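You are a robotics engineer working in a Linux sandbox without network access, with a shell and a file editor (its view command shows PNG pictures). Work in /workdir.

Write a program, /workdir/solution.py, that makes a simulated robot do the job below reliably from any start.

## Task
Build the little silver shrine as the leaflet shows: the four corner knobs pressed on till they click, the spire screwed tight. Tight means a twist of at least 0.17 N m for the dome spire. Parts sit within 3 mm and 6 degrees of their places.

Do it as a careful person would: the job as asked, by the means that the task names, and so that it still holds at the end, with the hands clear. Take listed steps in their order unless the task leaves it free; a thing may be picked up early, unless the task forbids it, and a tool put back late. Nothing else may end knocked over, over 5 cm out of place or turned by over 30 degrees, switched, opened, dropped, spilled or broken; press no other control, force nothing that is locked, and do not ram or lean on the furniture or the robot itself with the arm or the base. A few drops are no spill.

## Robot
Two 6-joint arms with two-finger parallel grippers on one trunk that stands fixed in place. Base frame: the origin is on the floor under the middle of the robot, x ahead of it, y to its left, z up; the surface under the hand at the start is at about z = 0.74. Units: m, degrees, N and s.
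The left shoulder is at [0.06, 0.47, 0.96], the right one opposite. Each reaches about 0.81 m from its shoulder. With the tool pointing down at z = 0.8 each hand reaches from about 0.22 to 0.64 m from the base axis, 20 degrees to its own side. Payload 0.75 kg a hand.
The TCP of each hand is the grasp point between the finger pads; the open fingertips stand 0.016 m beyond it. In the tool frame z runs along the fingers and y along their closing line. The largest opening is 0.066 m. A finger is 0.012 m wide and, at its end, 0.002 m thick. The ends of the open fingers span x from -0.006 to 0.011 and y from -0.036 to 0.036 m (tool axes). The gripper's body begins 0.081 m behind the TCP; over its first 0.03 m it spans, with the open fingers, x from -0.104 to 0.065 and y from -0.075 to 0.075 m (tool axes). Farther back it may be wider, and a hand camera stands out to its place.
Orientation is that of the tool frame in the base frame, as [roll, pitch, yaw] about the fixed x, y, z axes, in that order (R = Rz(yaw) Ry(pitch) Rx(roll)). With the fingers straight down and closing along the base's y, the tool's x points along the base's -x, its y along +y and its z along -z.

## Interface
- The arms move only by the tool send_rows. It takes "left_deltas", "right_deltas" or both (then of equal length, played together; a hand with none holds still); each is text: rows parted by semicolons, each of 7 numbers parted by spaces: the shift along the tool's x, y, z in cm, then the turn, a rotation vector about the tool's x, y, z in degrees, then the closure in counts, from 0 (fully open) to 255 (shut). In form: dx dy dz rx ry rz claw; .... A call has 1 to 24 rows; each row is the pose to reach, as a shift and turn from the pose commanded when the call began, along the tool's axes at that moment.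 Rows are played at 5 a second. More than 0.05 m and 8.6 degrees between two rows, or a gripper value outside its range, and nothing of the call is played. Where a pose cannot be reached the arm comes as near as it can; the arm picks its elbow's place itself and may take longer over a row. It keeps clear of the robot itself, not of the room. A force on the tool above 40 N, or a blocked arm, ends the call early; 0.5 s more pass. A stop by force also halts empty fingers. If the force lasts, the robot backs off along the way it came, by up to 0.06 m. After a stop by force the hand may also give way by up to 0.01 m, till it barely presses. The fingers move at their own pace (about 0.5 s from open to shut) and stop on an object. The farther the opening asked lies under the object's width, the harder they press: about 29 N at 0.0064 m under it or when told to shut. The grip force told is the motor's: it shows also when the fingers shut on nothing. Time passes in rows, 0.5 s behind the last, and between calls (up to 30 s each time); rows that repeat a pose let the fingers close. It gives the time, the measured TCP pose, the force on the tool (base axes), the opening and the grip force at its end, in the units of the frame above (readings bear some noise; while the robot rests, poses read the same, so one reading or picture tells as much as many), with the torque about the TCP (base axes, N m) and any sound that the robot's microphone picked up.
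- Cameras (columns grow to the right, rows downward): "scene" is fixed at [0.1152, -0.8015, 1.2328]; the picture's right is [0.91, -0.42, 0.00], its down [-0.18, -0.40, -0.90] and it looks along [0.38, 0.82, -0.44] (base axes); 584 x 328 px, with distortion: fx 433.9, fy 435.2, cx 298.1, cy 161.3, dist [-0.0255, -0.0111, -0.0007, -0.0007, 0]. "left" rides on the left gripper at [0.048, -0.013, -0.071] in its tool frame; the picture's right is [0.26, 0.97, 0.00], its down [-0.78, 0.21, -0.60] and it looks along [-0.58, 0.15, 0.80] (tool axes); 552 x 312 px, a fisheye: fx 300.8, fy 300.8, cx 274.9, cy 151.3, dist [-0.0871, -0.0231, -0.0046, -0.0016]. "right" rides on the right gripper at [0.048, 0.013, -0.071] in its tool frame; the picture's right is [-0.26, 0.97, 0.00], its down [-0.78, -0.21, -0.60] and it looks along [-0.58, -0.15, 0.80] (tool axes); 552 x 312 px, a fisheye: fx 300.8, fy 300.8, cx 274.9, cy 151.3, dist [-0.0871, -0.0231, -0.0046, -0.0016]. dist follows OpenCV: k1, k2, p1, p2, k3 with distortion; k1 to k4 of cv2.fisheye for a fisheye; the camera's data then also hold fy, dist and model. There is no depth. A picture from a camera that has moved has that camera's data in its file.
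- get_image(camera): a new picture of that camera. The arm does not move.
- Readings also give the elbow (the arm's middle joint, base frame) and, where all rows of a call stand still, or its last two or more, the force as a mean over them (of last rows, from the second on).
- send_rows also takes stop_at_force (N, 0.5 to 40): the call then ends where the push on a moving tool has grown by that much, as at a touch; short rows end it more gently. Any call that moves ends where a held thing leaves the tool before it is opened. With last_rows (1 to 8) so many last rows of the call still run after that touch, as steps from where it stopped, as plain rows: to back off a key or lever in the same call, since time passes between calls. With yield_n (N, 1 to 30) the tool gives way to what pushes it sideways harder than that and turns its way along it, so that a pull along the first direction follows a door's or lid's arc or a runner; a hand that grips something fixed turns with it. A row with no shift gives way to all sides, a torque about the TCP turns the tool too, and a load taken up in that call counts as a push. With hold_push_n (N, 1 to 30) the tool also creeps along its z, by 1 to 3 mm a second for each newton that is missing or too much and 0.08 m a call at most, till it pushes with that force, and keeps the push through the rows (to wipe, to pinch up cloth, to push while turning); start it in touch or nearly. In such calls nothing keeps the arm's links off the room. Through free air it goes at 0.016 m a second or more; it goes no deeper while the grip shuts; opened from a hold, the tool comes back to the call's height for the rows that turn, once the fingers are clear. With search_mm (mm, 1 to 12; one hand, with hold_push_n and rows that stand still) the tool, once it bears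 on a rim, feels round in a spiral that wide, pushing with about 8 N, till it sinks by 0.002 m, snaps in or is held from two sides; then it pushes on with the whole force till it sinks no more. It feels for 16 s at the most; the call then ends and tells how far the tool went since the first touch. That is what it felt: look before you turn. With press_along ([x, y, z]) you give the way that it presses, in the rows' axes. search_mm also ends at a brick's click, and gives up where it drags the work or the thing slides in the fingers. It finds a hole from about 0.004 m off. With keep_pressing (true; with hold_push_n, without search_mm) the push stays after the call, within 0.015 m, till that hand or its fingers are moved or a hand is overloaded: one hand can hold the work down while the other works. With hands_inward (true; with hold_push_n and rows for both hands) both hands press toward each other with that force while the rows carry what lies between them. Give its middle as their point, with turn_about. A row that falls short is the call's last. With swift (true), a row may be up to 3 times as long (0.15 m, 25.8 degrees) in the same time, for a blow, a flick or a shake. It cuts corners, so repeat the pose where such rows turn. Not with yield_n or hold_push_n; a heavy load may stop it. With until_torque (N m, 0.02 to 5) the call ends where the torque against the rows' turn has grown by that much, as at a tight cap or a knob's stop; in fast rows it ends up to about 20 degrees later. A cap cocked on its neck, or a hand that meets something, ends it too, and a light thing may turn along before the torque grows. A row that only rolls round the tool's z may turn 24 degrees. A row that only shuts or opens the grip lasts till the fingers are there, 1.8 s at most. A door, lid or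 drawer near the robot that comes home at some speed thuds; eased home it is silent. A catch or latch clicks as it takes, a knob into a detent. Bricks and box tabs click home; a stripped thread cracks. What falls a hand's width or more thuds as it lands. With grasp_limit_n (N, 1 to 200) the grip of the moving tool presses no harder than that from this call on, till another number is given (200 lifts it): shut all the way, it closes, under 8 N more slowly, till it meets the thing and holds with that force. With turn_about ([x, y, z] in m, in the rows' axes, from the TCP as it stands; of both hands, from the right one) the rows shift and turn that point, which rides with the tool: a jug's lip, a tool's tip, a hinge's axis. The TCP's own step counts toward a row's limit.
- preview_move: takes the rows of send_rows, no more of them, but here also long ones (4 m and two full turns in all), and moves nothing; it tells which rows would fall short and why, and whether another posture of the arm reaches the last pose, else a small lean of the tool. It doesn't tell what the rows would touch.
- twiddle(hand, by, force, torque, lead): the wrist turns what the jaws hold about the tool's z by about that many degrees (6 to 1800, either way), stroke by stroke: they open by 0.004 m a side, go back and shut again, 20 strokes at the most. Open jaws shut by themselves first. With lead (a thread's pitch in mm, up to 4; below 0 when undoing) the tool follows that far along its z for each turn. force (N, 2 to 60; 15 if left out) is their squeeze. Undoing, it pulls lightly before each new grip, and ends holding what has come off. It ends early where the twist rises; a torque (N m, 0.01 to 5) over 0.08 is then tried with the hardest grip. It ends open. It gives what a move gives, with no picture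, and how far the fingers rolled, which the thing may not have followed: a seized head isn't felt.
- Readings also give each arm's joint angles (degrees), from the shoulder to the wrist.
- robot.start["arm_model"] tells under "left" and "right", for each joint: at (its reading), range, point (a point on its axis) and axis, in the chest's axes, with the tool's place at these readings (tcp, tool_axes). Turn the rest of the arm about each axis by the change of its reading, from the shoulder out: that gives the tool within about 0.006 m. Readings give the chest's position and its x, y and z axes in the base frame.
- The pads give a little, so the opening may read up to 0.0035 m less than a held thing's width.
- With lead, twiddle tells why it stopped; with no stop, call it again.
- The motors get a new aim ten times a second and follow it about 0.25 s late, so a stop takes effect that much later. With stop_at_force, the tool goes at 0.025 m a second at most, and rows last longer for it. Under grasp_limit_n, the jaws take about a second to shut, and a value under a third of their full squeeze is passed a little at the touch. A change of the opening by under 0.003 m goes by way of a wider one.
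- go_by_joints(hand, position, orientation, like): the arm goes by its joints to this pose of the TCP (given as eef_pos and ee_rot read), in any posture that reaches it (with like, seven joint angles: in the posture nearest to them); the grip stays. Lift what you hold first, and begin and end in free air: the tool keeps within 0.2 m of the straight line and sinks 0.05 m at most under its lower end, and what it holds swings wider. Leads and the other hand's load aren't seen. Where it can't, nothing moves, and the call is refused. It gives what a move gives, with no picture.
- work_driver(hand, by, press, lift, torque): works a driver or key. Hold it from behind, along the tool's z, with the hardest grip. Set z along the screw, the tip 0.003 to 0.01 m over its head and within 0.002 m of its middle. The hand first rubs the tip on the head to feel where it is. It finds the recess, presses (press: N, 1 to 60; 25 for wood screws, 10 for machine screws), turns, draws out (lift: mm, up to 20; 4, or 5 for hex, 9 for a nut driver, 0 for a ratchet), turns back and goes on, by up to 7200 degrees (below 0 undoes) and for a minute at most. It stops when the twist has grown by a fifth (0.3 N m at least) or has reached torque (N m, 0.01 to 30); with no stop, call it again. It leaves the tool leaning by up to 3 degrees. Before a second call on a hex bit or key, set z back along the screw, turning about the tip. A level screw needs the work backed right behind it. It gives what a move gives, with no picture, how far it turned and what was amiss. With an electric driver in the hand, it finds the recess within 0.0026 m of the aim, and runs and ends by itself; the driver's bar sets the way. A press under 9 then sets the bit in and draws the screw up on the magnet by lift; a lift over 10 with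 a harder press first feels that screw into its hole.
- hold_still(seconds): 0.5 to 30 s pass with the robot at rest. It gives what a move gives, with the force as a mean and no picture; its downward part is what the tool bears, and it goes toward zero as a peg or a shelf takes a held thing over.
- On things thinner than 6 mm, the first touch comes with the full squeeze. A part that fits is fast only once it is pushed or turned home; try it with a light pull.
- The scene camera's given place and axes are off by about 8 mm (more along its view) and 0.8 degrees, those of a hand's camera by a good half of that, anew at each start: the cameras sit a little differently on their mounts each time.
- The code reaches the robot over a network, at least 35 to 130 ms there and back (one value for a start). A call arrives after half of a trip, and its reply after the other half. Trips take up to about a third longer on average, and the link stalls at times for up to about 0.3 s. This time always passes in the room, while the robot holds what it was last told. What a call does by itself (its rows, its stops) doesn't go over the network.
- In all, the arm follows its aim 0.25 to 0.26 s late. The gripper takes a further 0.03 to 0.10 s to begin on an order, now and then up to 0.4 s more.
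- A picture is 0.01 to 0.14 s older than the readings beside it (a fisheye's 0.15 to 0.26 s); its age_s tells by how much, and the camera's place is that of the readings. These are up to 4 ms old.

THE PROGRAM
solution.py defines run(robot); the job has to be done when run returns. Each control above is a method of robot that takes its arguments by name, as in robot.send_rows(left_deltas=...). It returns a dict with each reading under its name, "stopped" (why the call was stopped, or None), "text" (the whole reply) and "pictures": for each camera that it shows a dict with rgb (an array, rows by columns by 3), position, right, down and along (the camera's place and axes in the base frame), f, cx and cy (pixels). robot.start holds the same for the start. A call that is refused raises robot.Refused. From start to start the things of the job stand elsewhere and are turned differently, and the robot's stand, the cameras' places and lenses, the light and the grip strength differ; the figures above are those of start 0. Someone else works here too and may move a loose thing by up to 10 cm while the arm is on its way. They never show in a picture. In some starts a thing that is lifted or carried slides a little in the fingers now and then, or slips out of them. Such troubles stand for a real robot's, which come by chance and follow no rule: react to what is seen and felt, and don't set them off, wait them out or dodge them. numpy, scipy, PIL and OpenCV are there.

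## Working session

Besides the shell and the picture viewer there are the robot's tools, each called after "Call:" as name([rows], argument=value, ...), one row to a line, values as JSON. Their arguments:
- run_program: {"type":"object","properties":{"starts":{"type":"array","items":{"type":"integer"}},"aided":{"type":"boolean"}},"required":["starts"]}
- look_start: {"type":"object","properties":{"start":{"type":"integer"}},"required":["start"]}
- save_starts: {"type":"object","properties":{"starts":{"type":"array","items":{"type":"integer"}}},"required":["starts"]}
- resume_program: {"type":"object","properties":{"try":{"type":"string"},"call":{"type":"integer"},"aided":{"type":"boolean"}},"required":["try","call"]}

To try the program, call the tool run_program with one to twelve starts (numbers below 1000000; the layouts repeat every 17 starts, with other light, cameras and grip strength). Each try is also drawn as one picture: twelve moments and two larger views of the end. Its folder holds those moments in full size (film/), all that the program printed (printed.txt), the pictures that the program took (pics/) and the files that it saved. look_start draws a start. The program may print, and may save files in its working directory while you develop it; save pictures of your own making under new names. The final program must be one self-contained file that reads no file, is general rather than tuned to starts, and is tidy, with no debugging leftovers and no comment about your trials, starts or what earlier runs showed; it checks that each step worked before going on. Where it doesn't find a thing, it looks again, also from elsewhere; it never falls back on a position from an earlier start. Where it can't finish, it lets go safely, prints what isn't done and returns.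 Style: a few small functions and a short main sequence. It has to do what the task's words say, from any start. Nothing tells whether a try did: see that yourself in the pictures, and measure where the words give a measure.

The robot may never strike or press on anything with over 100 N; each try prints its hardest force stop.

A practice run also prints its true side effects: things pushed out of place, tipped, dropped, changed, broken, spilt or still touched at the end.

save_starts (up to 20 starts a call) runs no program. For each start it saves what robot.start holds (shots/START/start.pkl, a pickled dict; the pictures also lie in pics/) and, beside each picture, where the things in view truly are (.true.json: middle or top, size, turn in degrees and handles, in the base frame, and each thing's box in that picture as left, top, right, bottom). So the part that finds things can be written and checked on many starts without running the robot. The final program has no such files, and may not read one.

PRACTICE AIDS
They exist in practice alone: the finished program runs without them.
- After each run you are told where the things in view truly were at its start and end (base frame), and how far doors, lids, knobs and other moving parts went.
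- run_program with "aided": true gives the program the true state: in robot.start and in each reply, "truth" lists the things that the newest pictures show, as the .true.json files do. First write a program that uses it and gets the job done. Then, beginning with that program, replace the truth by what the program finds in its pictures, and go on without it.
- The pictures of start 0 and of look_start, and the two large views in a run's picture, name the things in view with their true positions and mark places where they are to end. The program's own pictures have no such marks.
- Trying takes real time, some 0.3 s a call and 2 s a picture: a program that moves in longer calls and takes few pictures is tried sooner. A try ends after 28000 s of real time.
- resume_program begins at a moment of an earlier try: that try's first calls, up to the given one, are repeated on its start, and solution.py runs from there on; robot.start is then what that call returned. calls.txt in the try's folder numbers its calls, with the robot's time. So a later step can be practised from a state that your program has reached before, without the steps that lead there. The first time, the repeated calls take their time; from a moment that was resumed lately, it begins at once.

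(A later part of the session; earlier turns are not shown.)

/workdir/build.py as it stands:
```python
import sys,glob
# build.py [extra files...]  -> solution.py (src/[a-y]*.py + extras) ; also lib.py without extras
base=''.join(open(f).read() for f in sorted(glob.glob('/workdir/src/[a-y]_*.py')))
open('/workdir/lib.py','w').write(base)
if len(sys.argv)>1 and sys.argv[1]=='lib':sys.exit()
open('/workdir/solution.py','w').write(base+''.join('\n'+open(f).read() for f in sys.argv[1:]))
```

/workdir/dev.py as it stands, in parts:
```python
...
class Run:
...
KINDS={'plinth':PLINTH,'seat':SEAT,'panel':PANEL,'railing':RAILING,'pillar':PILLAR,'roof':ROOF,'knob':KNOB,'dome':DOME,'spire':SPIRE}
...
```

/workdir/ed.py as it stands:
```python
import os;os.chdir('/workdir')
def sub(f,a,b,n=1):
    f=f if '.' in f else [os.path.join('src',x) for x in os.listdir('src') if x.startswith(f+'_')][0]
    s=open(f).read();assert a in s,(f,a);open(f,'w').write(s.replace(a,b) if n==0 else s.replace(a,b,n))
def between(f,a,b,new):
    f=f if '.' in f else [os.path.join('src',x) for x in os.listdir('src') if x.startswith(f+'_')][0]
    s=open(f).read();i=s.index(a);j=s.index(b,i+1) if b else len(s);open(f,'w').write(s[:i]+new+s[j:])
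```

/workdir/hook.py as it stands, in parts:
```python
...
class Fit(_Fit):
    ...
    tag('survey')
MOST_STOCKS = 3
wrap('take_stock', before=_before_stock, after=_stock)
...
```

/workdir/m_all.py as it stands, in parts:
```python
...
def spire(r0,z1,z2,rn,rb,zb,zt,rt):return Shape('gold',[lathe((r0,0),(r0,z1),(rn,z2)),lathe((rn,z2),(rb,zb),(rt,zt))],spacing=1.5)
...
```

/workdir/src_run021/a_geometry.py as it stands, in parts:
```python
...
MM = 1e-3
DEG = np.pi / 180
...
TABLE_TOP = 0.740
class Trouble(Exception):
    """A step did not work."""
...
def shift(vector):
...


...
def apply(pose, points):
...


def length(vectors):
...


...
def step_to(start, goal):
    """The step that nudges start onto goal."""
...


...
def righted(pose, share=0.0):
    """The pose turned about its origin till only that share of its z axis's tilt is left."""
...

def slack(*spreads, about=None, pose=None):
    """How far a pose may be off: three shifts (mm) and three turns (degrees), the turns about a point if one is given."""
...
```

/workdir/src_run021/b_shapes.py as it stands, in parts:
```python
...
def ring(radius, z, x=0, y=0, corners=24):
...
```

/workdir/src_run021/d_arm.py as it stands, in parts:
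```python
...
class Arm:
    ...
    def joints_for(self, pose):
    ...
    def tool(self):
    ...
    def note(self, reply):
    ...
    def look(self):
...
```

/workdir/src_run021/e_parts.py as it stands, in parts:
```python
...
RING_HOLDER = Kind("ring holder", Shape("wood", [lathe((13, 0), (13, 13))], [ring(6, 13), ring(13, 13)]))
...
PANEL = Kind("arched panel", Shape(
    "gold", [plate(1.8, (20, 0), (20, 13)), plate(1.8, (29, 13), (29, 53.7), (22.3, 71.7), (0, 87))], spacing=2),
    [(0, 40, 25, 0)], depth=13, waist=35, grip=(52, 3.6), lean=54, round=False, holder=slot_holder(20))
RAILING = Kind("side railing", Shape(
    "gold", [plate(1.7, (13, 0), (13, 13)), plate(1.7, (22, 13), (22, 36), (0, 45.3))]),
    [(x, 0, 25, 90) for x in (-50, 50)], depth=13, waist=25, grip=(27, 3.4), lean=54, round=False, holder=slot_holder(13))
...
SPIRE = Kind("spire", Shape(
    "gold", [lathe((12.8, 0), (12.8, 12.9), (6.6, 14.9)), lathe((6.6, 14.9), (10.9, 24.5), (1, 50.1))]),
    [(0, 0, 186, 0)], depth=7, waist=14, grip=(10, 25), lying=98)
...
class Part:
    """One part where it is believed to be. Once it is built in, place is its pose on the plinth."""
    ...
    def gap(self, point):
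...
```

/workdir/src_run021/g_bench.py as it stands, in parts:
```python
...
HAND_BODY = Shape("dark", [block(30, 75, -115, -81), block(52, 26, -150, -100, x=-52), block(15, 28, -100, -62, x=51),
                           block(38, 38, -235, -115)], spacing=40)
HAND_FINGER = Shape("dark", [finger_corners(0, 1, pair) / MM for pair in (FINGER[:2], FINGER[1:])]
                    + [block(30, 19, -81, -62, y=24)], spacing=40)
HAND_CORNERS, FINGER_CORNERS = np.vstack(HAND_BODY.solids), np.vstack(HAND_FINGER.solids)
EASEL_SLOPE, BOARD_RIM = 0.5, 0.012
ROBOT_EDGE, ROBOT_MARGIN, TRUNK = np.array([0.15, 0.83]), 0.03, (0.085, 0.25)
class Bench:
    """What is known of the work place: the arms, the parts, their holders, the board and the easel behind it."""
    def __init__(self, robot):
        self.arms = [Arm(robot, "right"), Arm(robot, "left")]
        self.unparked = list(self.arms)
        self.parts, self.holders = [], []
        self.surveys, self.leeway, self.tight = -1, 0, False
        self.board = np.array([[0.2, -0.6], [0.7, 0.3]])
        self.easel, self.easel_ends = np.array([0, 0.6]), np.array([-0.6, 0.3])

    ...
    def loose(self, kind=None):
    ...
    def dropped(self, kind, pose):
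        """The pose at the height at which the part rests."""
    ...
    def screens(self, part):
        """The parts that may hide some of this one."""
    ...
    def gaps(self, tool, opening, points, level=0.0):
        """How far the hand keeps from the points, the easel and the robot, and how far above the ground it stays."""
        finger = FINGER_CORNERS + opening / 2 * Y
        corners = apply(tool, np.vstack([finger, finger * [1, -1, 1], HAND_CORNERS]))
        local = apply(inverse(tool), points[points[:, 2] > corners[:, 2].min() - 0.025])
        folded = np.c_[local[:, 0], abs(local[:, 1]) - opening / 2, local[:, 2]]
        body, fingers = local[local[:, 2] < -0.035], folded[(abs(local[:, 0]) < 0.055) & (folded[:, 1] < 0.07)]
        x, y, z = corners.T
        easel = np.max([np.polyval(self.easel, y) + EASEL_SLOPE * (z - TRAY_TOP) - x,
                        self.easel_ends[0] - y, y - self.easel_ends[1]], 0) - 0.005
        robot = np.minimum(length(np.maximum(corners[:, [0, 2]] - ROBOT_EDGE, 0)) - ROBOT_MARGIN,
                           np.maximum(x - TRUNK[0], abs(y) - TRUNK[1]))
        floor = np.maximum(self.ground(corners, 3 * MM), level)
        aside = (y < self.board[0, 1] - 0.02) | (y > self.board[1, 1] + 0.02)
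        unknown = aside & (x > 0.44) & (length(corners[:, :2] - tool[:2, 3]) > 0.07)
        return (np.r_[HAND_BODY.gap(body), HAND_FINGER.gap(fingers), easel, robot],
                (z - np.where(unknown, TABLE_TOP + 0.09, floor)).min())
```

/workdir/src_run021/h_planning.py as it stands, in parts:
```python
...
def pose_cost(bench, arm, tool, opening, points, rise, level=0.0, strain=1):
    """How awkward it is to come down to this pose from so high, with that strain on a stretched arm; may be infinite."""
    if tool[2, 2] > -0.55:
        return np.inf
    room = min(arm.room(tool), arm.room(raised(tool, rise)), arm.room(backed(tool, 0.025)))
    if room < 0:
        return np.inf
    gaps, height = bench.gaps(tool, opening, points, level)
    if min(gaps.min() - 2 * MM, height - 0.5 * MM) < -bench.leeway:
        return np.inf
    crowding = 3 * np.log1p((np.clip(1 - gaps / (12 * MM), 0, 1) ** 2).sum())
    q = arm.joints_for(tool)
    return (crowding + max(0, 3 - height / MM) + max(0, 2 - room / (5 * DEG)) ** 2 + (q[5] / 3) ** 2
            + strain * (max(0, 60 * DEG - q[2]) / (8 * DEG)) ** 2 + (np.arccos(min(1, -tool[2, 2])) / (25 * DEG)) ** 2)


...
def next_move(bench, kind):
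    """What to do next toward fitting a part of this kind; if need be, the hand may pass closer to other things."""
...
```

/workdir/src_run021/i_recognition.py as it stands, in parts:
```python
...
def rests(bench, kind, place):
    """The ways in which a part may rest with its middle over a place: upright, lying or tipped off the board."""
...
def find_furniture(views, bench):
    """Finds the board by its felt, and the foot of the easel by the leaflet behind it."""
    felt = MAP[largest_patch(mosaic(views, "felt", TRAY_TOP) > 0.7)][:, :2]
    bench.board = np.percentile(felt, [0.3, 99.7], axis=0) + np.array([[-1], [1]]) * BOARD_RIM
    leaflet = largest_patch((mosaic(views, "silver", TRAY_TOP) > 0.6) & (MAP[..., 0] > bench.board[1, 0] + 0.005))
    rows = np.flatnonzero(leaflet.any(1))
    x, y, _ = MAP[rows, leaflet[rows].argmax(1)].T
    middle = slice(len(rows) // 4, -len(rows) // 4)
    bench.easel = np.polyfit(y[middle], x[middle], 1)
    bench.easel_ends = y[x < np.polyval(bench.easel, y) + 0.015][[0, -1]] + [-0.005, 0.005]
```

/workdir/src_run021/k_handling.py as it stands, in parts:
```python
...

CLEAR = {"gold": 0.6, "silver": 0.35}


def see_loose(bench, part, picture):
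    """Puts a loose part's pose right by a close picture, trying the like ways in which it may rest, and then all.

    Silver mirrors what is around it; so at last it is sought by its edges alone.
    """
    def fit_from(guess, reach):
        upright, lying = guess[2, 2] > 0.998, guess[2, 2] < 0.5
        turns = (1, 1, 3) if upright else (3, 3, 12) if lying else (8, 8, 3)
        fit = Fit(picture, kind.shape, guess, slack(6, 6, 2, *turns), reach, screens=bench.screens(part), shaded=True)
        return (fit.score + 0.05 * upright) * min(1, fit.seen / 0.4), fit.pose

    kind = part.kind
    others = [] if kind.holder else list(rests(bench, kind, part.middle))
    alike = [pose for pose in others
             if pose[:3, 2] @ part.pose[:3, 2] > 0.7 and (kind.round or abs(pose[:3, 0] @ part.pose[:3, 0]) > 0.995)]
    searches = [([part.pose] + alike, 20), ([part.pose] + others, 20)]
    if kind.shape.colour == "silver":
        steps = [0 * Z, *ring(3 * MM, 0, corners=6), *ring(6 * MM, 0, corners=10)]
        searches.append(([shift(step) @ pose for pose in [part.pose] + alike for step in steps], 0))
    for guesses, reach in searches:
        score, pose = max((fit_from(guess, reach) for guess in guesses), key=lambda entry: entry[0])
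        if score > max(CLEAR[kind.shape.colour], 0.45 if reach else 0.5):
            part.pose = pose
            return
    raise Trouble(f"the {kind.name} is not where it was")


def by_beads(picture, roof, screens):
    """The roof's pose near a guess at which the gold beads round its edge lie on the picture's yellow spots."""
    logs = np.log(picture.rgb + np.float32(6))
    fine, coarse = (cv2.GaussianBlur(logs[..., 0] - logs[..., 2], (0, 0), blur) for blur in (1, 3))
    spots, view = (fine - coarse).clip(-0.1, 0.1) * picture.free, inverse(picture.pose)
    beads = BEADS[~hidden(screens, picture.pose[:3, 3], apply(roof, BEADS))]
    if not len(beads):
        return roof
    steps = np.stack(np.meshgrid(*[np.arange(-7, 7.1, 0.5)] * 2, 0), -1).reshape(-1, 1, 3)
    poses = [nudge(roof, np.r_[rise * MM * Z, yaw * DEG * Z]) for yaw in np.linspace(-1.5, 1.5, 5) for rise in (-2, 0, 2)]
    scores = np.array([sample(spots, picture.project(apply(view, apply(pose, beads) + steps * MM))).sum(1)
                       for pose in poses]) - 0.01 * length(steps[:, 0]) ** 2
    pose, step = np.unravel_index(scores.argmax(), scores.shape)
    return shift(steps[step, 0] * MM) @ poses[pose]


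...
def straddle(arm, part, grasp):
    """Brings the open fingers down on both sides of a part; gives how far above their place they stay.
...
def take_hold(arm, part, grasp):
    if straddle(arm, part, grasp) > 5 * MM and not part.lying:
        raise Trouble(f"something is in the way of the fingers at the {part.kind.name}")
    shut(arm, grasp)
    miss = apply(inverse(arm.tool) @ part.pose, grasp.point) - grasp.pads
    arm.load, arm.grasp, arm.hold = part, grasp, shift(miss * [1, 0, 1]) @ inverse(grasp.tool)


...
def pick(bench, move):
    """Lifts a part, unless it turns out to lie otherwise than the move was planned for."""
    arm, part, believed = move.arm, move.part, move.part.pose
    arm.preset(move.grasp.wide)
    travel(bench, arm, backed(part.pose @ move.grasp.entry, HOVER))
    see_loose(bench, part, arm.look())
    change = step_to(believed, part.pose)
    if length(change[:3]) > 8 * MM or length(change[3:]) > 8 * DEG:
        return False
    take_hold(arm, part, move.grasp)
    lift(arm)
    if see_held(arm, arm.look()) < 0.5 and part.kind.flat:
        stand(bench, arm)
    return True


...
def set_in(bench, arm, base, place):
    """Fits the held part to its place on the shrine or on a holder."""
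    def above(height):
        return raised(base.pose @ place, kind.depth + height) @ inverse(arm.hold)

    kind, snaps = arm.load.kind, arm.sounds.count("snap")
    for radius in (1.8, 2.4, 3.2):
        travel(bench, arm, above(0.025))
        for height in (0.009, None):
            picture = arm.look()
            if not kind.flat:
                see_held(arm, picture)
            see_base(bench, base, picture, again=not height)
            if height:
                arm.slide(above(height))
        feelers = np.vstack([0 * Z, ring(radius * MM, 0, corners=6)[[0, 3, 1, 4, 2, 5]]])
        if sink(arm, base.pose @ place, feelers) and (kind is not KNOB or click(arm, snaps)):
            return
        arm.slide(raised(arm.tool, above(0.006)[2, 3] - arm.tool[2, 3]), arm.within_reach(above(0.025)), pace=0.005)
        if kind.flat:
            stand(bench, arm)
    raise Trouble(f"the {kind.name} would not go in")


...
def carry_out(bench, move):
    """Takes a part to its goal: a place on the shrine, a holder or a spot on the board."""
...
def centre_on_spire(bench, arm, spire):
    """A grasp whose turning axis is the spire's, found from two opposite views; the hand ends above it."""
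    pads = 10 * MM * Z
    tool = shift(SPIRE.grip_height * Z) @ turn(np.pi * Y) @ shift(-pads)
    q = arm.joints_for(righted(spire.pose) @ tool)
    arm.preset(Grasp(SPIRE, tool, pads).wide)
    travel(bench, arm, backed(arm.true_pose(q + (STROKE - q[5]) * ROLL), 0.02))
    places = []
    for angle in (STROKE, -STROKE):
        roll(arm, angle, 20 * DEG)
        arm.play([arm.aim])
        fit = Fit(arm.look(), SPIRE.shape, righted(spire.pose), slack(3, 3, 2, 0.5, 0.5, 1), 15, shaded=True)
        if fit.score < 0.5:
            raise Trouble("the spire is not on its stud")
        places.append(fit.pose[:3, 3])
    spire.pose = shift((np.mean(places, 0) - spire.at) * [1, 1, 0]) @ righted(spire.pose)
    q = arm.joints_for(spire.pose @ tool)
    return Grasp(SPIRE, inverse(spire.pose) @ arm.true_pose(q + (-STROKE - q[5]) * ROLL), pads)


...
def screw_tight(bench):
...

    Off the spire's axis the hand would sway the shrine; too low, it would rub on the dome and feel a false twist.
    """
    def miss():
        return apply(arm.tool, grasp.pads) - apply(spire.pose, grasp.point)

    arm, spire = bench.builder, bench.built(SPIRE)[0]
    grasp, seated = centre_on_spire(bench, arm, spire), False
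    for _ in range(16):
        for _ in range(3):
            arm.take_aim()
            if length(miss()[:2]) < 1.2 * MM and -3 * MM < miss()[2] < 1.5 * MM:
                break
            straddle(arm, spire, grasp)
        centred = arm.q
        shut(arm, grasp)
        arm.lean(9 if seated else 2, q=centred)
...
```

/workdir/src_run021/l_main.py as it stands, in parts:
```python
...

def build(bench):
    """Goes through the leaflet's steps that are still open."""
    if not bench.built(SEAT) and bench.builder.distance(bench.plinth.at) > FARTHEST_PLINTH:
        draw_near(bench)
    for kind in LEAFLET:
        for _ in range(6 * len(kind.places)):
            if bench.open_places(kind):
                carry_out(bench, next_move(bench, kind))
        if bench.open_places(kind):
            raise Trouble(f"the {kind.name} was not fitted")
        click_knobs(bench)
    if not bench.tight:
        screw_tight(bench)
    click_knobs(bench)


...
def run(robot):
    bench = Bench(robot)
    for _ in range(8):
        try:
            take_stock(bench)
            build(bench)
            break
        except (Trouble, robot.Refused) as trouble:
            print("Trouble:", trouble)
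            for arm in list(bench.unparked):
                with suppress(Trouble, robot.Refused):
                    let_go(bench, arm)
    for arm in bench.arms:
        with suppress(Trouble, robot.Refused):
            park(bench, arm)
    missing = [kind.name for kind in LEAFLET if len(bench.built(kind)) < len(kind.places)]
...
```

```bash
cd /workdir && for r in runs/01[678]* runs/02*; do awk -v r=$r '/== spire .* down/{print r, $0; p=1} /straddled|shut /{if(p==1){print "      ",$0}} /lifted/{p=0}' $r/dev.txt | cut -c1-150; done | tail -70
```

```text
runs/016_start15 [574] == spire left down from [410. 142. 740.] to [327.   7. 752.] cost 2.8 skew 0 lean 8/8 t=932 cpu 7
       [583]   shut 23.2 [ 0.75 -0.42 -0.19  0.58  0.56  0.04] [-1.4  0.5  0.6]
runs/016_start16 [613] == spire left down from [292. 109. 740.] to [372. -20. 752.] cost 3.0 skew 0 lean 8/8 t=1014 cpu 7
       [624]   shut 23.1 [ 1.54 -0.95 -1.41  0.29  0.45  0.17] [ 1.  -1.2 -0.1]
runs/016_start3 [179] == spire right down from [488. -30. 752.] to [335. -30. 752.] cost 5.4 skew 0 lean 16/16 t=328 cpu 7
       [191]   shut 23.9 [ 0.75  1.65  0.08 -0.23  0.31 -0.74] [ 0.1 -0.8 -0.1]
runs/018_start35 [662] == spire left down from [336. 145. 754.] to [360. -67. 752.] cost 22.3 skew 0 lean 48/50 t=1003 cpu 11
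       [678]   shut 23.9 [ 1.81 -2.54  2.35 -0.63  0.19  0.01] [-2.1  1.4  0.7]
runs/018_start42 [618] == spire left down from [571.  64. 752.] to [312.  -0. 752.] cost 9.5 skew 0 lean 24/24 t=953 cpu 6
       [631]   shut 23.4 [ 0.86  0.74  0.22  0.51  0.11 -0.44] [-1.3  1.2  0.9]
runs/018_start45 [655] == spire right down from [ 256. -126.  752.] to [ 351. -442.  752.] cost 23.2 skew 0 lean 43/43 t=1059 cpu 8
       [666]   shut 23.6 [ 0.95  2.88  1.05 -0.52 -0.35 -0.13] [-0.5 -2.7  1.5]
runs/020_start20 [249] == spire right down from [487. -29. 752.] to [335. -29. 752.] cost 6.1 skew 0 lean 16/16 t=399 cpu 7
       [265]   straddled [-0.1   1.01 -1.11]
       [266]   shut 23.9 [ 0.69  0.9  -0.7  -0.1   0.25  0.58] [-5.4 -3.6 -0.2]
runs/020_start31 [750] == spire left down from [469. 176. 754.] to [335.  20. 766.] cost 1148.6 skew 0 lean 90/17 t=1204 cpu 12
       [766]   straddled [ 0.99 -1.12  1.75]
       [767]   shut 23.7 [ 0.69 -1.48  1.75  0.12  0.16  0.07] [ 1.3 -1.5  0.4]
runs/020_start31 [781] == spire right down from [333.  23. 766.] to [335. -20. 752.] cost 25.1 skew 0 lean 48/50 t=1263 cpu 13
runs/020_start31 [785] == spire right down from [329.  25. 765.] to [ 335. -490.  766.] cost 1117.6 skew 0 lean 54/46 t=1287 cpu 10
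       [798]   straddled [-1.06 -1.39 -1.69]
       [799]   shut 23.5 [-0.65 -0.92 -1.09 -0.58  0.49  0.37] [-1.  -0.9  0.3]
runs/020_start31 [813] == spire right down from [ 332. -488.  766.] to [335. -20. 752.] cost 21.1 skew 0 lean 43/55 t=1337 cpu 9
       [827]   straddled [ 4.48 -2.58  5.8 ]
       [828]   shut 23.1 [ 4.59 -2.64  5.76  0.65  0.45 -0.23] [-1.5  0.4  0.3]
runs/020_start32 [652] == spire left down from [410. 142. 740.] to [327.  16. 752.] cost 2.8 skew 0 lean 8/8 t=958 cpu 9
       [666]   straddled [-0.56  1.21 -0.8 ]
       [667]   shut 22.7 [-0.28  1.04 -0.67  0.97  0.54 -0.04] [-0.1 -1.  -0.7]
runs/021_start36 [663] == spire left down from [441. 198. 754.] to [373. -12. 766.] cost 1124.7 skew 0 lean 90/17 t=981 cpu 12
       [680]   straddled [ 0.8  -0.82 -1.79]
       [681]   shut 24.1 [ 2.1  -0.42 -1.37  1.11  0.06 -0.45] [ 1.  -0.1  0.3]
runs/021_start36 [695] == spire right down from [372. -11. 766.] to [333.   8. 752.] cost 20.1 skew 0 lean 43/55 t=1042 cpu 11
       [723]   straddled [ 0.09  3.52 11.9 ]
       [724]   shut 21.9 [ 0.46  3.47 11.9   1.23 -0.83  0.42] [-1.2  0.9  0.1]
runs/021_start36 [793] == spire left down from [412.  -9. 766.] to [375. -10. 766.] cost 1119.9 skew 0 lean 76/27 t=1200 cpu 9
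       [808]   straddled [-1.14 -0.63  1.15]
       [809]   shut 23.8 [-1.07 -0.44  1.39  0.17  0.66  0.85] [-7.8  7.8  0. ]
runs/021_start36 [823] == spire right down from [375.  -9. 766.] to [335.  10. 752.] cost 20.1 skew 0 lean 43/55 t=1260 cpu 10
       [850]   straddled [-1.64  3.25 10.82]
       [851]   shut 20.2 [-0.5   3.45 12.85  1.02 -1.17  0.02] [ 0.1  0.1 -0.6]
runs/021_start36 [918] == spire right down from [376.  -9. 766.] to [333.   8. 752.] cost 20.1 skew 0 lean 43/55 t=1416 cpu 18
       [948]   straddled [1.96 2.89 9.51]
       [949]   shut 22.6 [ 2.31  2.78  9.55  0.71 -0.91  0.03] [-0.2 -2.5  1. ]
runs/021_start48 [801] == spire left down from [471. 174. 754.] to [336.  19. 766.] cost 1148.7 skew 0 lean 90/17 t=1300 cpu 13
       [815]   straddled [ 1.05 -0.51  1.59]
       [816]   shut 23.9 [ 0.99 -0.73  1.68  0.11  0.2  -0.15] [ 0.6 -0.8  0.9]
runs/021_start48 [830] == spire right down from [336.  19. 766.] to [336. -21. 752.] cost 25.2 skew 0 lean 48/50 t=1358 cpu 15
runs/021_start48 [834] == spire right down from [336.  21. 765.] to [ 336. -491.  766.] cost 1117.3 skew 0 lean 54/45 t=1385 cpu 13
       [847]   straddled [-0.45  1.31 -0.65]
       [848]   shut 23.4 [-0.17  1.53 -0.43 -0.2   0.5   0.13] [0.  0.3 0.7]
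runs/021_start50 [693] == spire left down from [291. 108. 740.] to [332. -13. 752.] cost 2.6 skew 0 lean 0/0 t=1020 cpu 7
       [709]   straddled [ 0.97 -0.65 -1.05]
       [710]   shut 22.8 [ 0.97 -0.75 -0.96  0.69 -0.03  0.55] [ 1.6 -1.8  0. ]
runs/021_start52 [679] == spire left down from [336. 147. 754.] to [360. -67. 752.] cost 22.3 skew 0 lean 48/50 t=1023 cpu 10
       [695]   straddled [ 1.72 -1.46  1.95]
       [696]   shut 23.8 [ 1.63 -1.22  2.08 -0.52  0.65  0.37] [0.3 0.  0.2]
```

```bash
cd /workdir && export OMP_NUM_THREADS=1; python3 build.py lib; cat > h1.py <<'E'
from dev import *
for name,ns in (('021_start36',(700,712,716,720,723,724,850,851,948)),('020_start31',(827,828)),('021_start52',(695,)),('018_start35',(677,))):
    R=Run(name)
    for l in R.L:
        if l['call']=='send_rows' and l['n'] in ns:
            side='right' if 'right_deltas' in l['args'] else 'left';a=R.arms[side];a.note(l['reply']);T=a.tool
            C=apply(T,HAND_CORNERS);k=np.argsort(C[:,2])[:3]
            print(name,l['n'],side,'tcp',T[:3,3]/MM,'x',T[:3,0],'z',T[:3,2],l['reply'][side+'_contact_force'],l['reply'][side+'_wrist_torque'])
            for i in k:print('      ',HAND_CORNERS[i]/MM,C[i]/MM)
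E
python3 h1.py
```

```text
021_start36 712 right tcp [358.48 -27.64 787.13] x [0.41 0.34 0.85] z [ 0.63  0.57 -0.53] [-0.1, 1.9, -2.6] [0.11, -0.17, 0.0]
       [-104.   26. -100.] [ 270.32 -139.35  751.89]
       [-104.  -26. -100.] [ 235.91 -100.38  752.78]
       [-104.   26. -150.] [ 238.9  -167.71  778.5 ]
021_start36 716 right tcp [357.46 -24.1  778.22] x [0.4  0.35 0.85] z [ 0.62  0.58 -0.52] [-6.3, -8.4, 12.5] [-1.34, 1.35, -0.11]
       [-104.   26. -100.] [ 271.7  -137.28  741.79]
       [-104.  -26. -100.] [236.56 -98.96 742.57]
       [-104.   26. -150.] [ 240.6  -166.34  768.03]
021_start36 720 right tcp [356.16 -29.86 780.35] x [0.41 0.34 0.85] z [ 0.62  0.58 -0.53] [-3.1, -4.9, 4.6] [-0.12, 0.17, 0.0]
       [-104.   26. -100.] [ 269.06 -142.29  744.76]
       [-104.  -26. -100.] [ 234.27 -103.66  745.87]
       [-104.   26. -150.] [ 237.96 -171.06  771.3 ]
021_start36 723 right tcp [356.83 -26.97 778.74] x [0.4  0.34 0.85] z [ 0.62  0.58 -0.52] [-0.6, 0.2, -2.4] [0.06, -0.09, -0.05]
       [-104.   26. -100.] [ 270.57 -139.72  742.19]
       [-104.  -26. -100.] [ 235.55 -101.3   743.27]
       [-104.   26. -150.] [ 239.48 -168.79  768.43]
021_start36 724 right tcp [357.22 -26.86 779.04] x [0.4  0.34 0.85] z [ 0.62  0.58 -0.52] [-1.2, 0.9, 0.1] [0.09, -0.15, -0.08]
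       [-104.   26. -100.] [ 271.15 -139.68  742.22]
       [-104.  -26. -100.] [ 236.08 -101.31  743.35]
       [-104.   26. -150.] [ 240.09 -168.84  768.39]
021_start36 850 right tcp [357.69 -22.59 777.21] x [0.38 0.37 0.85] z [ 0.6   0.6  -0.53] [-0.1, 1.5, -3.5] [-0.09, 0.12, 0.08]
       [-104.   26. -100.] [ 276.98 -139.8   742.01]
       [-104.  -26. -100.] [ 240.25 -103.    742.11]
       [-104.   26. -150.] [ 247.02 -169.79  768.53]
021_start36 851 right tcp [358.9  -22.3  779.52] x [0.37 0.37 0.85] z [ 0.6   0.6  -0.53] [0.1, 0.1, -0.6] [-0.06, 0.14, 0.04]
       [-104.  -26. -100.] [ 241.62 -102.58  743.57]
       [-104.   26. -100.] [ 278.33 -139.41  743.65]
       [-104.  -26. -150.] [ 211.46 -132.58  769.85]
021_start36 948 right tcp [360.68 -19.01 776.35] x [0.4  0.36 0.84] z [ 0.62  0.57 -0.54] [-1.5, -1.8, -2.0] [0.06, -0.08, 0.01]
       [-104.   26. -100.] [ 274.88 -132.87  742.17]
       [-104.  -26. -100.] [239.75 -94.53 742.21]
       [-104.   26. -150.] [ 243.78 -161.39  768.98]
020_start31 827 right tcp [ 336.82 -510.68  775.62] x [0.02 0.55 0.84] z [ 0.02  0.84 -0.55] [-2.7, 1.1, 1.6] [-0.63, 0.02, -0.18]
       [-104.   26. -100.] [ 358.98 -651.81  742.74]
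       [-104.  -26. -100.] [ 307.   -650.52  743.26]
       [-104.   26. -150.] [ 358.21 -693.71  770.02]
020_start31 828 right tcp [ 336.92 -510.68  775.71] x [0.02 0.55 0.84] z [ 0.02  0.84 -0.55] [-1.5, 0.4, 0.3] [0.06, 0.06, 0.01]
       [-104.   26. -100.] [ 358.91 -651.85  742.87]
       [-104.  -26. -100.] [ 306.93 -650.48  743.33]
       [-104.   26. -150.] [ 358.05 -693.75  770.14]
021_start52 695 left tcp [334.89 162.4  761.27] x [ 0.18 -0.61  0.78] z [ 0.21 -0.75 -0.63] [-0.1, 0.9, -1.6] [0.21, 0.07, 0.03]
       [-104.  -26. -100.] [320.35 307.21 743.61]
       [-104.   26. -100.] [270.36 292.87 743.78]
       [-104.  -26. -150.] [309.75 344.52 775.16]
018_start35 677 left tcp [335.23 161.47 761.99] x [ 0.17 -0.61  0.77] z [ 0.21 -0.75 -0.63] [0.0, 1.3, -2.0] [0.06, 0.0, -0.01]
       [-104.  -26. -100.] [321.37 306.39 744.77]
       [-104.   26. -100.] [271.32 292.29 744.89]
       [-104.  -26. -150.] [310.95 343.66 776.43]
```

```bash
cd /workdir && export OMP_NUM_THREADS=1; cat > e1.py <<'E'
from ed import *
sub('k','''CLEAR = {"gold": 0.6, "silver": 0.35}
''','''CLEAR = {"gold": 0.6, "silver": 0.35}
NEARBY = [shift(step * MM) for step in (0 * Z, *ring(2.7, 0, corners=6), *ring(5.5, 0, corners=10))]
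''')
between('k','def see_loose','def by_beads','''def see_loose(bench, part, picture):
    """Puts a loose part's pose right by a close picture, trying the like ways in which it may rest, and then all.

    Metal mirrors what is around it; so at last it is sought by its edges alone.
    """
    def fit_from(guess, reach):
        upright, lying = guess[2, 2] > 0.998, guess[2, 2] < 0.5
        turns = (1, 1, 3) if upright else (0.3, 0.3, 12) if lying else (8, 8, 3)
        fit = Fit(picture, kind.shape, guess, slack(6, 6, 2, *turns), reach, screens=bench.screens(part), shaded=True)
        return (fit.score + 0.05 * upright) * min(1, fit.seen / 0.4), fit.pose

    kind = part.kind
    others = [] if kind.holder else list(rests(bench, kind, part.middle))
    alike = [part.pose] + [pose for pose in others if pose[:3, 2] @ part.pose[:3, 2] > 0.7
                           and (kind.round or abs(pose[:3, 0] @ part.pose[:3, 0]) > 0.995)]
    searches = [(alike, 20), ([part.pose] + others, 20), ([step @ pose for pose in alike for step in NEARBY], 0)]
    for guesses, reach in searches[:2 if kind.flat else 3]:
        score, pose = max((fit_from(guess, reach) for guess in guesses), key=lambda entry: entry[0])
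        if score > max(CLEAR[kind.shape.colour], 0.45 if reach else 0.5):
            part.pose = pose
            return
    raise Trouble(f"the {kind.name} is not where it was")


''')
sub('k','''        fit = Fit(arm.look(), SPIRE.shape, righted(spire.pose), slack(3, 3, 2, 0.5, 0.5, 1), 15, shaded=True)
''','''        picture = arm.look()
        fit = max((Fit(picture, SPIRE.shape, step @ righted(spire.pose), slack(3, 3, 2, 0.5, 0.5, 1), shaded=True)
                   for step in NEARBY), key=lambda fit: fit.score)
''')
sub('k','''    if straddle(arm, part, grasp) > 5 * MM and not part.lying:''','''    if straddle(arm, part, grasp) > (7 if part.lying else 5) * MM:''')
sub('k','''    change = step_to(believed, part.pose)
    if length(change[:3]) > 8 * MM or length(change[3:]) > 8 * DEG:
        return False
''','''    change, resting = step_to(believed, part.pose), bench.dropped(part.kind, part.pose)
    height = bench.gaps(resting @ move.grasp.entry, move.grasp.wide, bench.others(part))[1]
    if length(change[:3]) > 8 * MM or length(change[3:]) > 8 * DEG or height < -bench.leeway - 2 * MM:
        part.pose = resting
        return False
''')
sub('g','''        return (np.r_[HAND_BODY.gap(body), HAND_FINGER.gap(fingers), easel, robot],
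                (z - np.where(unknown, TABLE_TOP + 0.09, floor)).min())''','''        sway = 2 * DEG * np.maximum(0, length(corners - tool[:3, 3]) - 0.03)
        return (np.r_[HAND_BODY.gap(body), HAND_FINGER.gap(fingers), easel, robot],
                (z - sway - np.where(unknown, TABLE_TOP + 0.09, floor)).min())''')
sub('g','''        self.parts, self.holders = [], []
''','''        self.parts, self.holders, self.failed_grips = [], [], []
''')
sub('g','EASEL_SLOPE, BOARD_RIM = 0.5, 0.012','EASEL_SLOPE, BOARD_SIZE, BOARD_RIM = 0.5, np.array([0.32, 0.64]), 0.012')
sub('h','''    q = arm.joints_for(tool)
    return (crowding + max''','''    q = arm.joints_for(tool)
    failed = 12 * sum(length(step_to(tool, grip) / np.repeat([0.02, 12 * DEG], 3)) < 1 for grip in bench.failed_grips)
    return (crowding + failed + max''')
sub('i','''    bench.board = np.percentile(felt, [0.3, 99.7], axis=0) + np.array([[-1], [1]]) * BOARD_RIM
''','''    board = np.percentile(felt, [0.3, 99.7], axis=0) + np.array([[-1], [1]]) * BOARD_RIM
    now, before = (abs(high - low - BOARD_SIZE).sum() for low, high in (board, bench.board))
    if now > before + 0.02:
        return
    bench.board = board
''')
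sub('i','''"""Finds the board by its felt, and the foot of the easel by the leaflet behind it."""''','''"""Finds the board by its felt, unless some of that is hidden, and the foot of the easel by the leaflet behind it."""''')
sub('l','''                carry_out(bench, next_move(bench, kind))
''','''                move = next_move(bench, kind)
                bench.failed_grips.append(move.part.pose @ move.grasp.entry)
                carry_out(bench, move)
                bench.failed_grips.pop()
''')
sub('l','for _ in range(8):','for _ in range(16):')
sub('hook.py','MOST_STOCKS = 3','MOST_STOCKS = 6')
E
python3 e1.py; for r in runs/02[01]*; do grep -a STOCK $r/dev.txt | sed 's/.*board//' | cut -c1-80; done | python3 -c "
import sys,re
for l in sys.stdin:
    v=[float(x) for x in re.findall(r'-?\d+\.?\d*',l)];print('%.0f x %.0f'%(v[2]-v[0],v[3]-v[1]),end='; ')"; cat dry_all.sh; python3 build.py hook.py
```

```text
310 x 636; 315 x 636; 314 x 634; 316 x 638; 316 x 636; 310 x 633; 315 x 634; 315 x 633; 314 x 633; 315 x 634; 314 x 636; 314 x 634; 316 x 638; 314 x 636; 315 x 636; 315 x 638; 316 x 636; 315 x 636; 315 x 634; 316 x 636; 315 x 633; 314 x 636; 315 x 453; 312 x 638; 314 x 634; 314 x 636; 315 x 636; 315 x 636; 315 x 634; 315 x 634; 316 x 638; 314 x 634; 315 x 634; 318 x 633; 318 x 633; 318 x 636; export OMP_NUM_THREADS=1
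seq 0 16 | xargs -P2 -I{} sh -c 'python3 dry.py {} > /tmp/dry{}.out 2>&1'
for n in $(seq 0 16); do echo "--- $n $(tr '\n' ' ' < /tmp/dry$n.out | cut -c1-400)"; grep -E "down|holder|!!" /tmp/d$n/dev.txt | grep -E "==|!!" | cut -c1-150; done
```

```bash
cd /workdir && export OMP_NUM_THREADS=1; cat > e1.py <<'E'
from ed import *
sub('g','np.array([0.32, 0.64])','np.array([0.315, 0.635])')
sub('l','''                move = next_move(bench, kind)
                bench.failed_grips.append(move.part.pose @ move.grasp.entry)
                carry_out(bench, move)
                bench.failed_grips.pop()
''','''                attempt(bench, next_move(bench, kind))
''')
sub('l','def build(bench):','''def attempt(bench, move):
    """Carries out a move; a grip with which it fails is shunned from then on."""
    grip = move.part.pose @ move.grasp.entry
    try:
        carry_out(bench, move)
    except Trouble:
        bench.failed_grips.append(grip)
        raise


def build(bench):''')
E
python3 e1.py; mkdir -p /tmp/old; for n in $(seq 0 16); do cp /tmp/d$n/dev.txt /tmp/old/$n.txt 2>/dev/null; done; python3 build.py hook.py; time bash dry_all.sh
```

```text
--- 0 Trouble: the spire would not get tight cpu 51 calls 1713 t 2439.8999999998996 second stock 
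[292] == roof left down from [577.  77. 752.] to [350.  -5. 752.] cost 7.0 skew 0 lean 31/31 t=492 cpu 9
[1711] !! in screw_tight Trouble('the spire would not get tight')
--- 1 Trouble: the spire would not get tight cpu 72 calls 1758 t 2510.3999999998837 second stock 
[289] == roof left down from [521.  39. 752.] to [300.  25. 752.] cost 4.4 skew 0 lean 24/24 t=477 cpu 8
[502] == spire left down from [352. 171. 753.] to [313.   8. 766.] cost 1146.4 skew 0 lean 90/8 t=820 cpu 8
[526] == spire right down from [312.  10. 766.] to [313.   8. 752.] cost 24.9 skew 0 lean 48/50 t=864 cpu 10
[1756] !! in screw_tight Trouble('the spire would not get tight')
--- 2 Trouble: the spire would not get tight cpu 74 calls 1756 t 2527.1999999998793 second stock 
[437] == dome left down from [320. 182. 750.] to [349.  -6. 752.] cost 5.8 skew 0 lean 8/18 t=728 cpu 10
[499] == spire left down from [459. 206. 754.] to [373. -12. 766.] cost 1128.9 skew 0 lean 62/40 t=827 cpu 9
[523] == spire right down from [372. -10. 766.] to [333. -22. 752.] cost 22.9 skew 0 lean 48/50 t=873 cpu 9
[1754] !! in screw_tight Trouble('the spire would not get tight')
--- 3 Trouble: the spire would not get tight cpu 70 calls 1755 t 2518.2999999998815 second stock 
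[170] == spire right down from [486. -31. 752.] to [ 373. -442.  752.] cost 7.9 skew 0 lean 16/16 t=296 cpu 8
[311] == roof left down from [566.  75. 752.] to [350.  -5. 752.] cost 5.7 skew 0 lean 24/24 t=522 cpu 5
[486] == dome left down from [294.  83. 751.] to [349.  -6. 752.] cost 5.7 skew 0 lean 8/21 t=819 cpu 14
[1753] !! in screw_tight Trouble('the spire would not get tight')
--- 4 Trouble: no corner knob was found within reach cpu 78 calls 412 t 676.7999999999996 second stock 
[410] !! in next_move Trouble('no corner knob was found within reach')
--- 5 Trouble: no corner knob was found within reach cpu 67 calls 440 t 735.2000000000006 second stock 
[293] == roof left down from [341. 195. 750.] to [410.  -5. 752.] cost 1.9 skew 0 lean 8/4 t=491 cpu 10
[438] !! in next_move Trouble('no corner knob was found within reach')
--- 6 Trouble: the spire would not get tight cpu 49 calls 1740 t 2500.9999999998854 second stock 
[314] == roof left down from [575.  85. 752.] to [400. -35. 752.] cost 8.0 skew 0 lean 31/31 t=531 cpu 5
[1738] !! in screw_tight Trouble('the spire would not get tight')
--- 7 Trouble: no corner knob was found within reach cpu 74 calls 432 t 715.4000000000007 second stock 
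[287] == roof left down from [392. 149. 750.] to [400. -25. 752.] cost 3.1 skew 0 lean 16/20 t=475 cpu 9
[430] !! in next_move Trouble('no corner knob was found within reach')
--- 8 Trouble: the spire would not get tight cpu 49 calls 1717 t 2455.6999999998957 second stock 
[484] == spire left down from [572.  63. 752.] to [313.  -2. 752.] cost 10.2 skew 0 lean 24/24 t=805 cpu 7
[1715] !! in screw_tight Trouble('the spire would not get tight')
--- 9 Trouble: the spire would not get tight cpu 55 calls 1713 t 2443.0999999998994 second stock 
[174] == roof left down from [475.  85. 752.] to [370.  55. 752.] cost 2.8 skew 0 lean 8/8 t=312 cpu 9
[1711] !! in screw_tight Trouble('the spire would not get tight')
--- 10 Trouble: the spire would not get tight cpu 46 calls 1682 t 2371.3999999999164 second stock 
[1680] !! in screw_tight Trouble('the spire would not get tight')
--- 11 Trouble: the spire would not get tight cpu 65 calls 1733 t 2462.899999999895 second stock 
[292] == roof left down from [532.  79. 752.] to [310.  35. 752.] cost 3.4 skew 0 lean 16/16 t=486 cpu 9
[465] == dome left down from [279. 200. 740.] to [309.   4. 752.] cost 4.2 skew 0 lean 0/0 t=767 cpu 13
[1731] !! in screw_tight Trouble('the spire would not get tight')
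--- 12 Trouble: the spire would not get tight cpu 57 calls 1736 t 2479.799999999891 second stock 
[291] == roof left down from [449.  82. 752.] to [350.  25. 752.] cost 0.5 skew 0 lean 0/0 t=486 cpu 9
[465] == dome left down from [439. 208. 740.] to [349.   4. 752.] cost 5.8 skew 0 lean 8/8 t=771 cpu 9
[1734] !! in screw_tight Trouble('the spire would not get tight')
--- 13 LIMIT 2 left [-58.49  49.71  24.71   0.08 104.22 -58.37] LIMIT 2 left [-58.49  48.66  26.41   0.08 103.41 -58.37] LIMIT 2 left [-58.49  47.61  28.11   0.08 102.6  -58.37] Trouble: the spire would not get tight cpu 51 calls 1734 t 2465.9999999998945 second stock 
[289] == roof left down from [475.  85. 752.] to [300.   5. 752.] cost 0.5 skew 0 lean 8/8 t=483 cpu 7
[464] == dome left down from [352. 194. 747.] to [319.  -6. 752.] cost 6.1 skew 0 lean 0/16 t=763 cpu 10
[1732] !! in screw_tight Trouble('the spire would not get tight')
--- 14 Trouble: no corner knob was found within reach cpu 59 calls 434 t 708.4000000000005 second stock 
[286] == roof left down from [525.  35. 752.] to [350. -15. 752.] cost 4.3 skew 0 lean 24/24 t=467 cpu 6
[432] !! in next_move Trouble('no corner knob was found within reach')
--- 15 Trouble: the spire would not get tight cpu 46 calls 1728 t 2464.5999999998944 second stock 
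[495] == spire left down from [418. 141. 740.] to [373. -12. 752.] cost 4.0 skew 0 lean 8/8 t=814 cpu 6
[1726] !! in screw_tight Trouble('the spire would not get tight')
--- 16 Trouble: the spire would not get tight cpu 52 calls 1737 t 2481.499999999891 second stock 
[290] == roof left down from [541.  27. 752.] to [500. -55. 752.] cost 13.1 skew 0 lean 37/37 t=486 cpu 8
[505] == spire left down from [291. 111. 740.] to [333. -12. 752.] cost 3.2 skew 0 lean 0/0 t=836 cpu 5
[1735] !! in screw_tight Trouble('the spire would not get tight')
real	9m2.232s
user	17m23.763s
sys	0m2.550s
```

```bash
cd /workdir && export OMP_NUM_THREADS=1; ls -la /tmp/old | head -5; grep -E "== corner" /tmp/old/4.txt /tmp/d4/dev.txt /tmp/old/14.txt /tmp/d14/dev.txt| cut -c1-160; grep -a -h "== corner.*down" runs/02[01]*/dev.txt runs/018*/dev.txt | cut -c1-150
```

```text
total 272
drwxr-xr-x  2 agent agent  4096 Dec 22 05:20 .
drwxrwxrwt 22 root  root  12288 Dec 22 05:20 ..
-rw-r--r--  1 agent agent 13229 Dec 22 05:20 0.txt
-rw-r--r--  1 agent agent 15081 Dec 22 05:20 1.txt
/tmp/old/4.txt:[214] == corner knob right onto roof from [ 499. -270.  752.] to [498. -96. 881.] cost 7.8 skew 0 lean 8/8 t=434 cpu 2
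/tmp/old/4.txt:[234] == corner knob right onto roof from [ 354. -201.  752.] to [424. -96. 881.] cost 8.4 skew 0 lean 16/16 t=472 cpu 2
/tmp/d4/dev.txt:[320] == corner knob right onto roof from [ 499. -270.  752.] to [498. -96. 881.] cost 7.8 skew 0 lean 8/8 t=523 cpu 2
/tmp/d4/dev.txt:[349] == corner knob right onto roof from [ 354. -201.  752.] to [424. -96. 881.] cost 8.1 skew 0 lean 16/16 t=569 cpu 1
/tmp/d4/dev.txt:[380] == corner knob right onto roof from [ 585. -420.  740.] to [ 498. -190.  881.] cost 13.6 skew 0 lean 16/16 t=626 cpu 17
/tmp/old/14.txt:[213] == corner knob right onto roof from [ 324. -403.  752.] to [ 515. -124.  881.] cost 7.1 skew 0 lean 8/8 t=431 cpu 3
/tmp/old/14.txt:[233] == corner knob right onto roof from [ 476. -358.  752.] to [ 535. -216.  881.] cost 5.9 skew 0 lean 0/0 t=469 cpu 2
/tmp/old/14.txt:[254] == corner knob right onto roof from [ 288. -430.  740.] to [ 443. -140.  881.] cost 7.8 skew 0 lean 0/0 t=509 cpu 1
/tmp/d14/dev.txt:[344] == corner knob right onto roof from [ 324. -403.  752.] to [ 515. -124.  881.] cost 7.0 skew 0 lean 8/8 t=565 cpu 1
/tmp/d14/dev.txt:[373] == corner knob right onto roof from [ 476. -358.  752.] to [ 535. -216.  881.] cost 6.1 skew 0 lean 0/0 t=611 cpu 2
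/tmp/d14/dev.txt:[403] == corner knob right onto roof from [ 288. -430.  740.] to [ 443. -140.  881.] cost 7.2 skew 0 lean 0/0 t=660 cpu 1
[685] == corner knob right down from [ 296. -412.  748.] to [ 329. -496.  760.] cost 1118.7 skew 0 lean 76/18 t=1010 cpu 13
[716] == corner knob right down from [ 326. -496.  760.] to [369. -26. 752.] cost 23.0 skew 0 lean 48/38 t=1068 cpu 15
[720] == corner knob right down from [ 329. -494.  759.] to [369. -26. 752.] cost 23.0 skew 0 lean 43/44 t=1091 cpu 12
[568] == corner knob right down from [ 645. -334.  748.] to [330.  16. 760.] cost 1121.6 skew 0 lean 76/18 t=852 cpu 15
[572] == corner knob right down from [ 642. -335.  746.] to [330.  16. 760.] cost 1125.7 skew 0 lean 76/18 t=878 cpu 37
[602] == corner knob right down from [330.  13. 760.] to [370. -14. 752.] cost 23.4 skew 0 lean 43/43 t=953 cpu 15
[554] == corner knob right down from [ 580. -357.  747.] to [ 314. -446.  760.] cost 1113.4 skew 0 lean 76/17 t=846 cpu 33
[586] == corner knob right down from [ 311. -447.  760.] to [314. -36. 752.] cost 20.9 skew 0 lean 37/49 t=918 cpu 14
[566] == corner knob right down from [ 298. -414.  748.] to [ 330. -497.  760.] cost 1116.1 skew 0 lean 76/18 t=820 cpu 14
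[596] == corner knob right down from [ 328. -498.  760.] to [370. -17. 752.] cost 23.0 skew 0 lean 48/38 t=876 cpu 18
[600] == corner knob right down from [ 328. -499.  759.] to [370. -17. 752.] cost 23.3 skew 0 lean 48/38 t=901 cpu 10
[616] == corner knob right down from [ 656. -344.  748.] to [372. -16. 752.] cost 31.4 skew 0 lean 54/32 t=953 cpu 9
[620] == corner knob right down from [ 641. -336.  749.] to [372. -16. 760.] cost 1107.9 skew 0 lean 76/18 t=973 cpu 14
[651] == corner knob right down from [370. -17. 760.] to [372. -16. 752.] cost 19.5 skew 0 lean 37/49 t=1048 cpu 13
[542] == corner knob right down from [ 371. -525.  748.] to [304.   7. 760.] cost 1098.0 skew 0 lean 76/10 t=800 cpu 11
[573] == corner knob right down from [303.   3. 760.] to [304.   7. 752.] cost 19.6 skew 0 lean 37/49 t=858 cpu 12
[518] == corner knob right down from [ 373. -525.  748.] to [305.   9. 760.] cost 1097.7 skew 0 lean 76/10 t=796 cpu 9
[542] == corner knob right down from [303.   7. 760.] to [305.   9. 752.] cost 20.0 skew 0 lean 37/49 t=844 cpu 11
[583] == corner knob right down from [ 579. -355.  748.] to [ 312. -446.  760.] cost 1119.6 skew 0 lean 90/16 t=945 cpu 12
[608] == corner knob right down from [ 312. -447.  760.] to [312. -36. 752.] cost 20.2 skew 0 lean 37/49 t=997 cpu 11
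```

```bash
cd /workdir && export OMP_NUM_THREADS=1; python3 build.py lib; cat > p1.py <<'E'
# replan at logged checkpoints with lying parts
from dev import *
import sys
def restore(bench, st):
    bench.parts = [Part(KINDS[n.split()[-1]], np.array(p), None if pl is None else np.array(pl)) for n, p, pl in st['parts']]
    bench.holders = [Part([PANEL.holder, RAILING.holder, RING_HOLDER][k], np.array(p)) for k, p in st['holders']]
    bench.board, bench.easel, bench.surveys = np.array(st['board']), np.array(st['easel']), st['surveys']; bench.easel_ends = np.array(st['ends'])
    for a, (sh, off, be, mo, claw, aim, sounds) in zip(bench.arms, st['arms']): a.shoulder, a.offsets, a.base_error, a.mount = np.array(sh), np.array(off), np.array(be), np.array(mo)
for name in sys.argv[1:]:
    R=Run(name);done=set()
    for l in R.L:
        if l.get('name')=='checkpoint' and l['label'] in('corner knob','spire'):
            b=Bench(R);restore(b,l['state']);k=KINDS[l['label'].split()[-1]]
            if k in done or not b.loose(k) or not all(p.lying for p in b.loose(k)):continue
            done.add(k)
            for it in range(5):
                t=time.time()
                try:m=next_move(b,k)
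                except Trouble as e:print(name,l['n'],e);break
                T=m.part.pose@m.grasp.tool
                print(name,l['n'],k.name,m.arm.side,(m.part.at/MM).round(),'->',(m.goal.pose[:3,3]/MM).round(),'cost %.1f lean %.0f/%.0f depth %.1f leeway %.1f cpu %.0f'%(m.cost,np.arccos(-m.grasp.tool[2,2])/DEG,np.arccos(min(1,-T[2,2]))/DEG,m.grasp.pads[2]/MM,b.leeway/MM,time.time()-t),flush=True)
                if m.goal.pose[2,2]>.5:break
                m.part.pose=m.goal.pose
E
(python3 p1.py 021_start36 021_start48 021_start52 020_start31 021_start39 > /tmp/a.out 2>&1 &) ; python3 p1.py 021_start41 021_start55 020_start24 018_start38 020_start19 2>&1 | tail -30; sleep 20; cat /tmp/a.out; ls runs | grep ^018
```

```text
021_start41 566 corner knob right [ 298. -414.  748.] -> [ 330. -497.  760.] cost 1116.1 lean 76/18 depth 13.5 leeway 0.0 cpu 8
021_start41 566 corner knob right [ 330. -497.  760.] -> [370. -17. 752.] cost 22.0 lean 43/43 depth 13.5 leeway 0.0 cpu 10
021_start55 542 corner knob right [ 371. -525.  748.] -> [304.   7. 760.] cost 1106.6 lean 76/10 depth 13.5 leeway 0.0 cpu 9
021_start55 542 corner knob right [304.   7. 760.] -> [304.   7. 752.] cost 21.3 lean 43/43 depth 13.5 leeway 0.0 cpu 10
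020_start24 685 corner knob right [ 296. -412.  748.] -> [ 329. -496.  760.] cost 1118.7 lean 76/18 depth 13.5 leeway 0.0 cpu 9
020_start24 685 corner knob right [ 329. -496.  760.] -> [369. -26. 752.] cost 22.5 lean 43/43 depth 13.5 leeway 0.0 cpu 10
Traceback (most recent call last):
  File "/workdir/p1.py", line 10, in <module>
    R=Run(name);done=set()
  File "/workdir/dev.py", line 32, in __init__
    s.dir=glob.glob(f'/workdir/runs/{name}')[0];s.L=pickle.load(open(s.dir+'/log.pkl','rb'));s.start=s.L[0]['reply'];s.arms={h:Arm(s,h) for h in('right','left')}
          ~~~~~~~~~~~~~~~~~~~~~~~~~~~~~~~~~~^^^
IndexError: list index out of range
021_start36 663 spire left [441. 198. 754.] -> [373. -12. 766.] cost 1138.8 lean 90/17 depth 13.5 leeway 0.0 cpu 7
021_start36 663 spire right [373. -12. 766.] -> [333.   8. 752.] cost 22.9 lean 48/50 depth 13.5 leeway 0.0 cpu 8
021_start48 616 corner knob right [ 656. -344.  748.] -> [372. -16. 760.] cost 1090.4 lean 62/24 depth 13.5 leeway 0.0 cpu 9
021_start48 616 corner knob right [372. -16. 760.] -> [372. -16. 752.] cost 19.6 lean 37/49 depth 13.5 leeway 0.0 cpu 11
021_start48 801 spire left [471. 174. 754.] -> [336.  19. 766.] cost 1160.7 lean 90/17 depth 10.0 leeway 0.0 cpu 9
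021_start48 801 spire right [336.  19. 766.] -> [336. -21. 752.] cost 27.7 lean 48/50 depth 13.5 leeway 0.0 cpu 9
021_start52 679 spire left [336. 147. 754.] -> [360. -67. 752.] cost 24.7 lean 48/50 depth 13.5 leeway 0.0 cpu 8
020_start31 568 corner knob right [ 645. -334.  748.] -> [330.  16. 760.] cost 1121.6 lean 76/18 depth 13.5 leeway 0.0 cpu 9
018_start21
018_start22
018_start34
018_start35
018_start42
018_start43
018_start44
018_start45
018_start47
```

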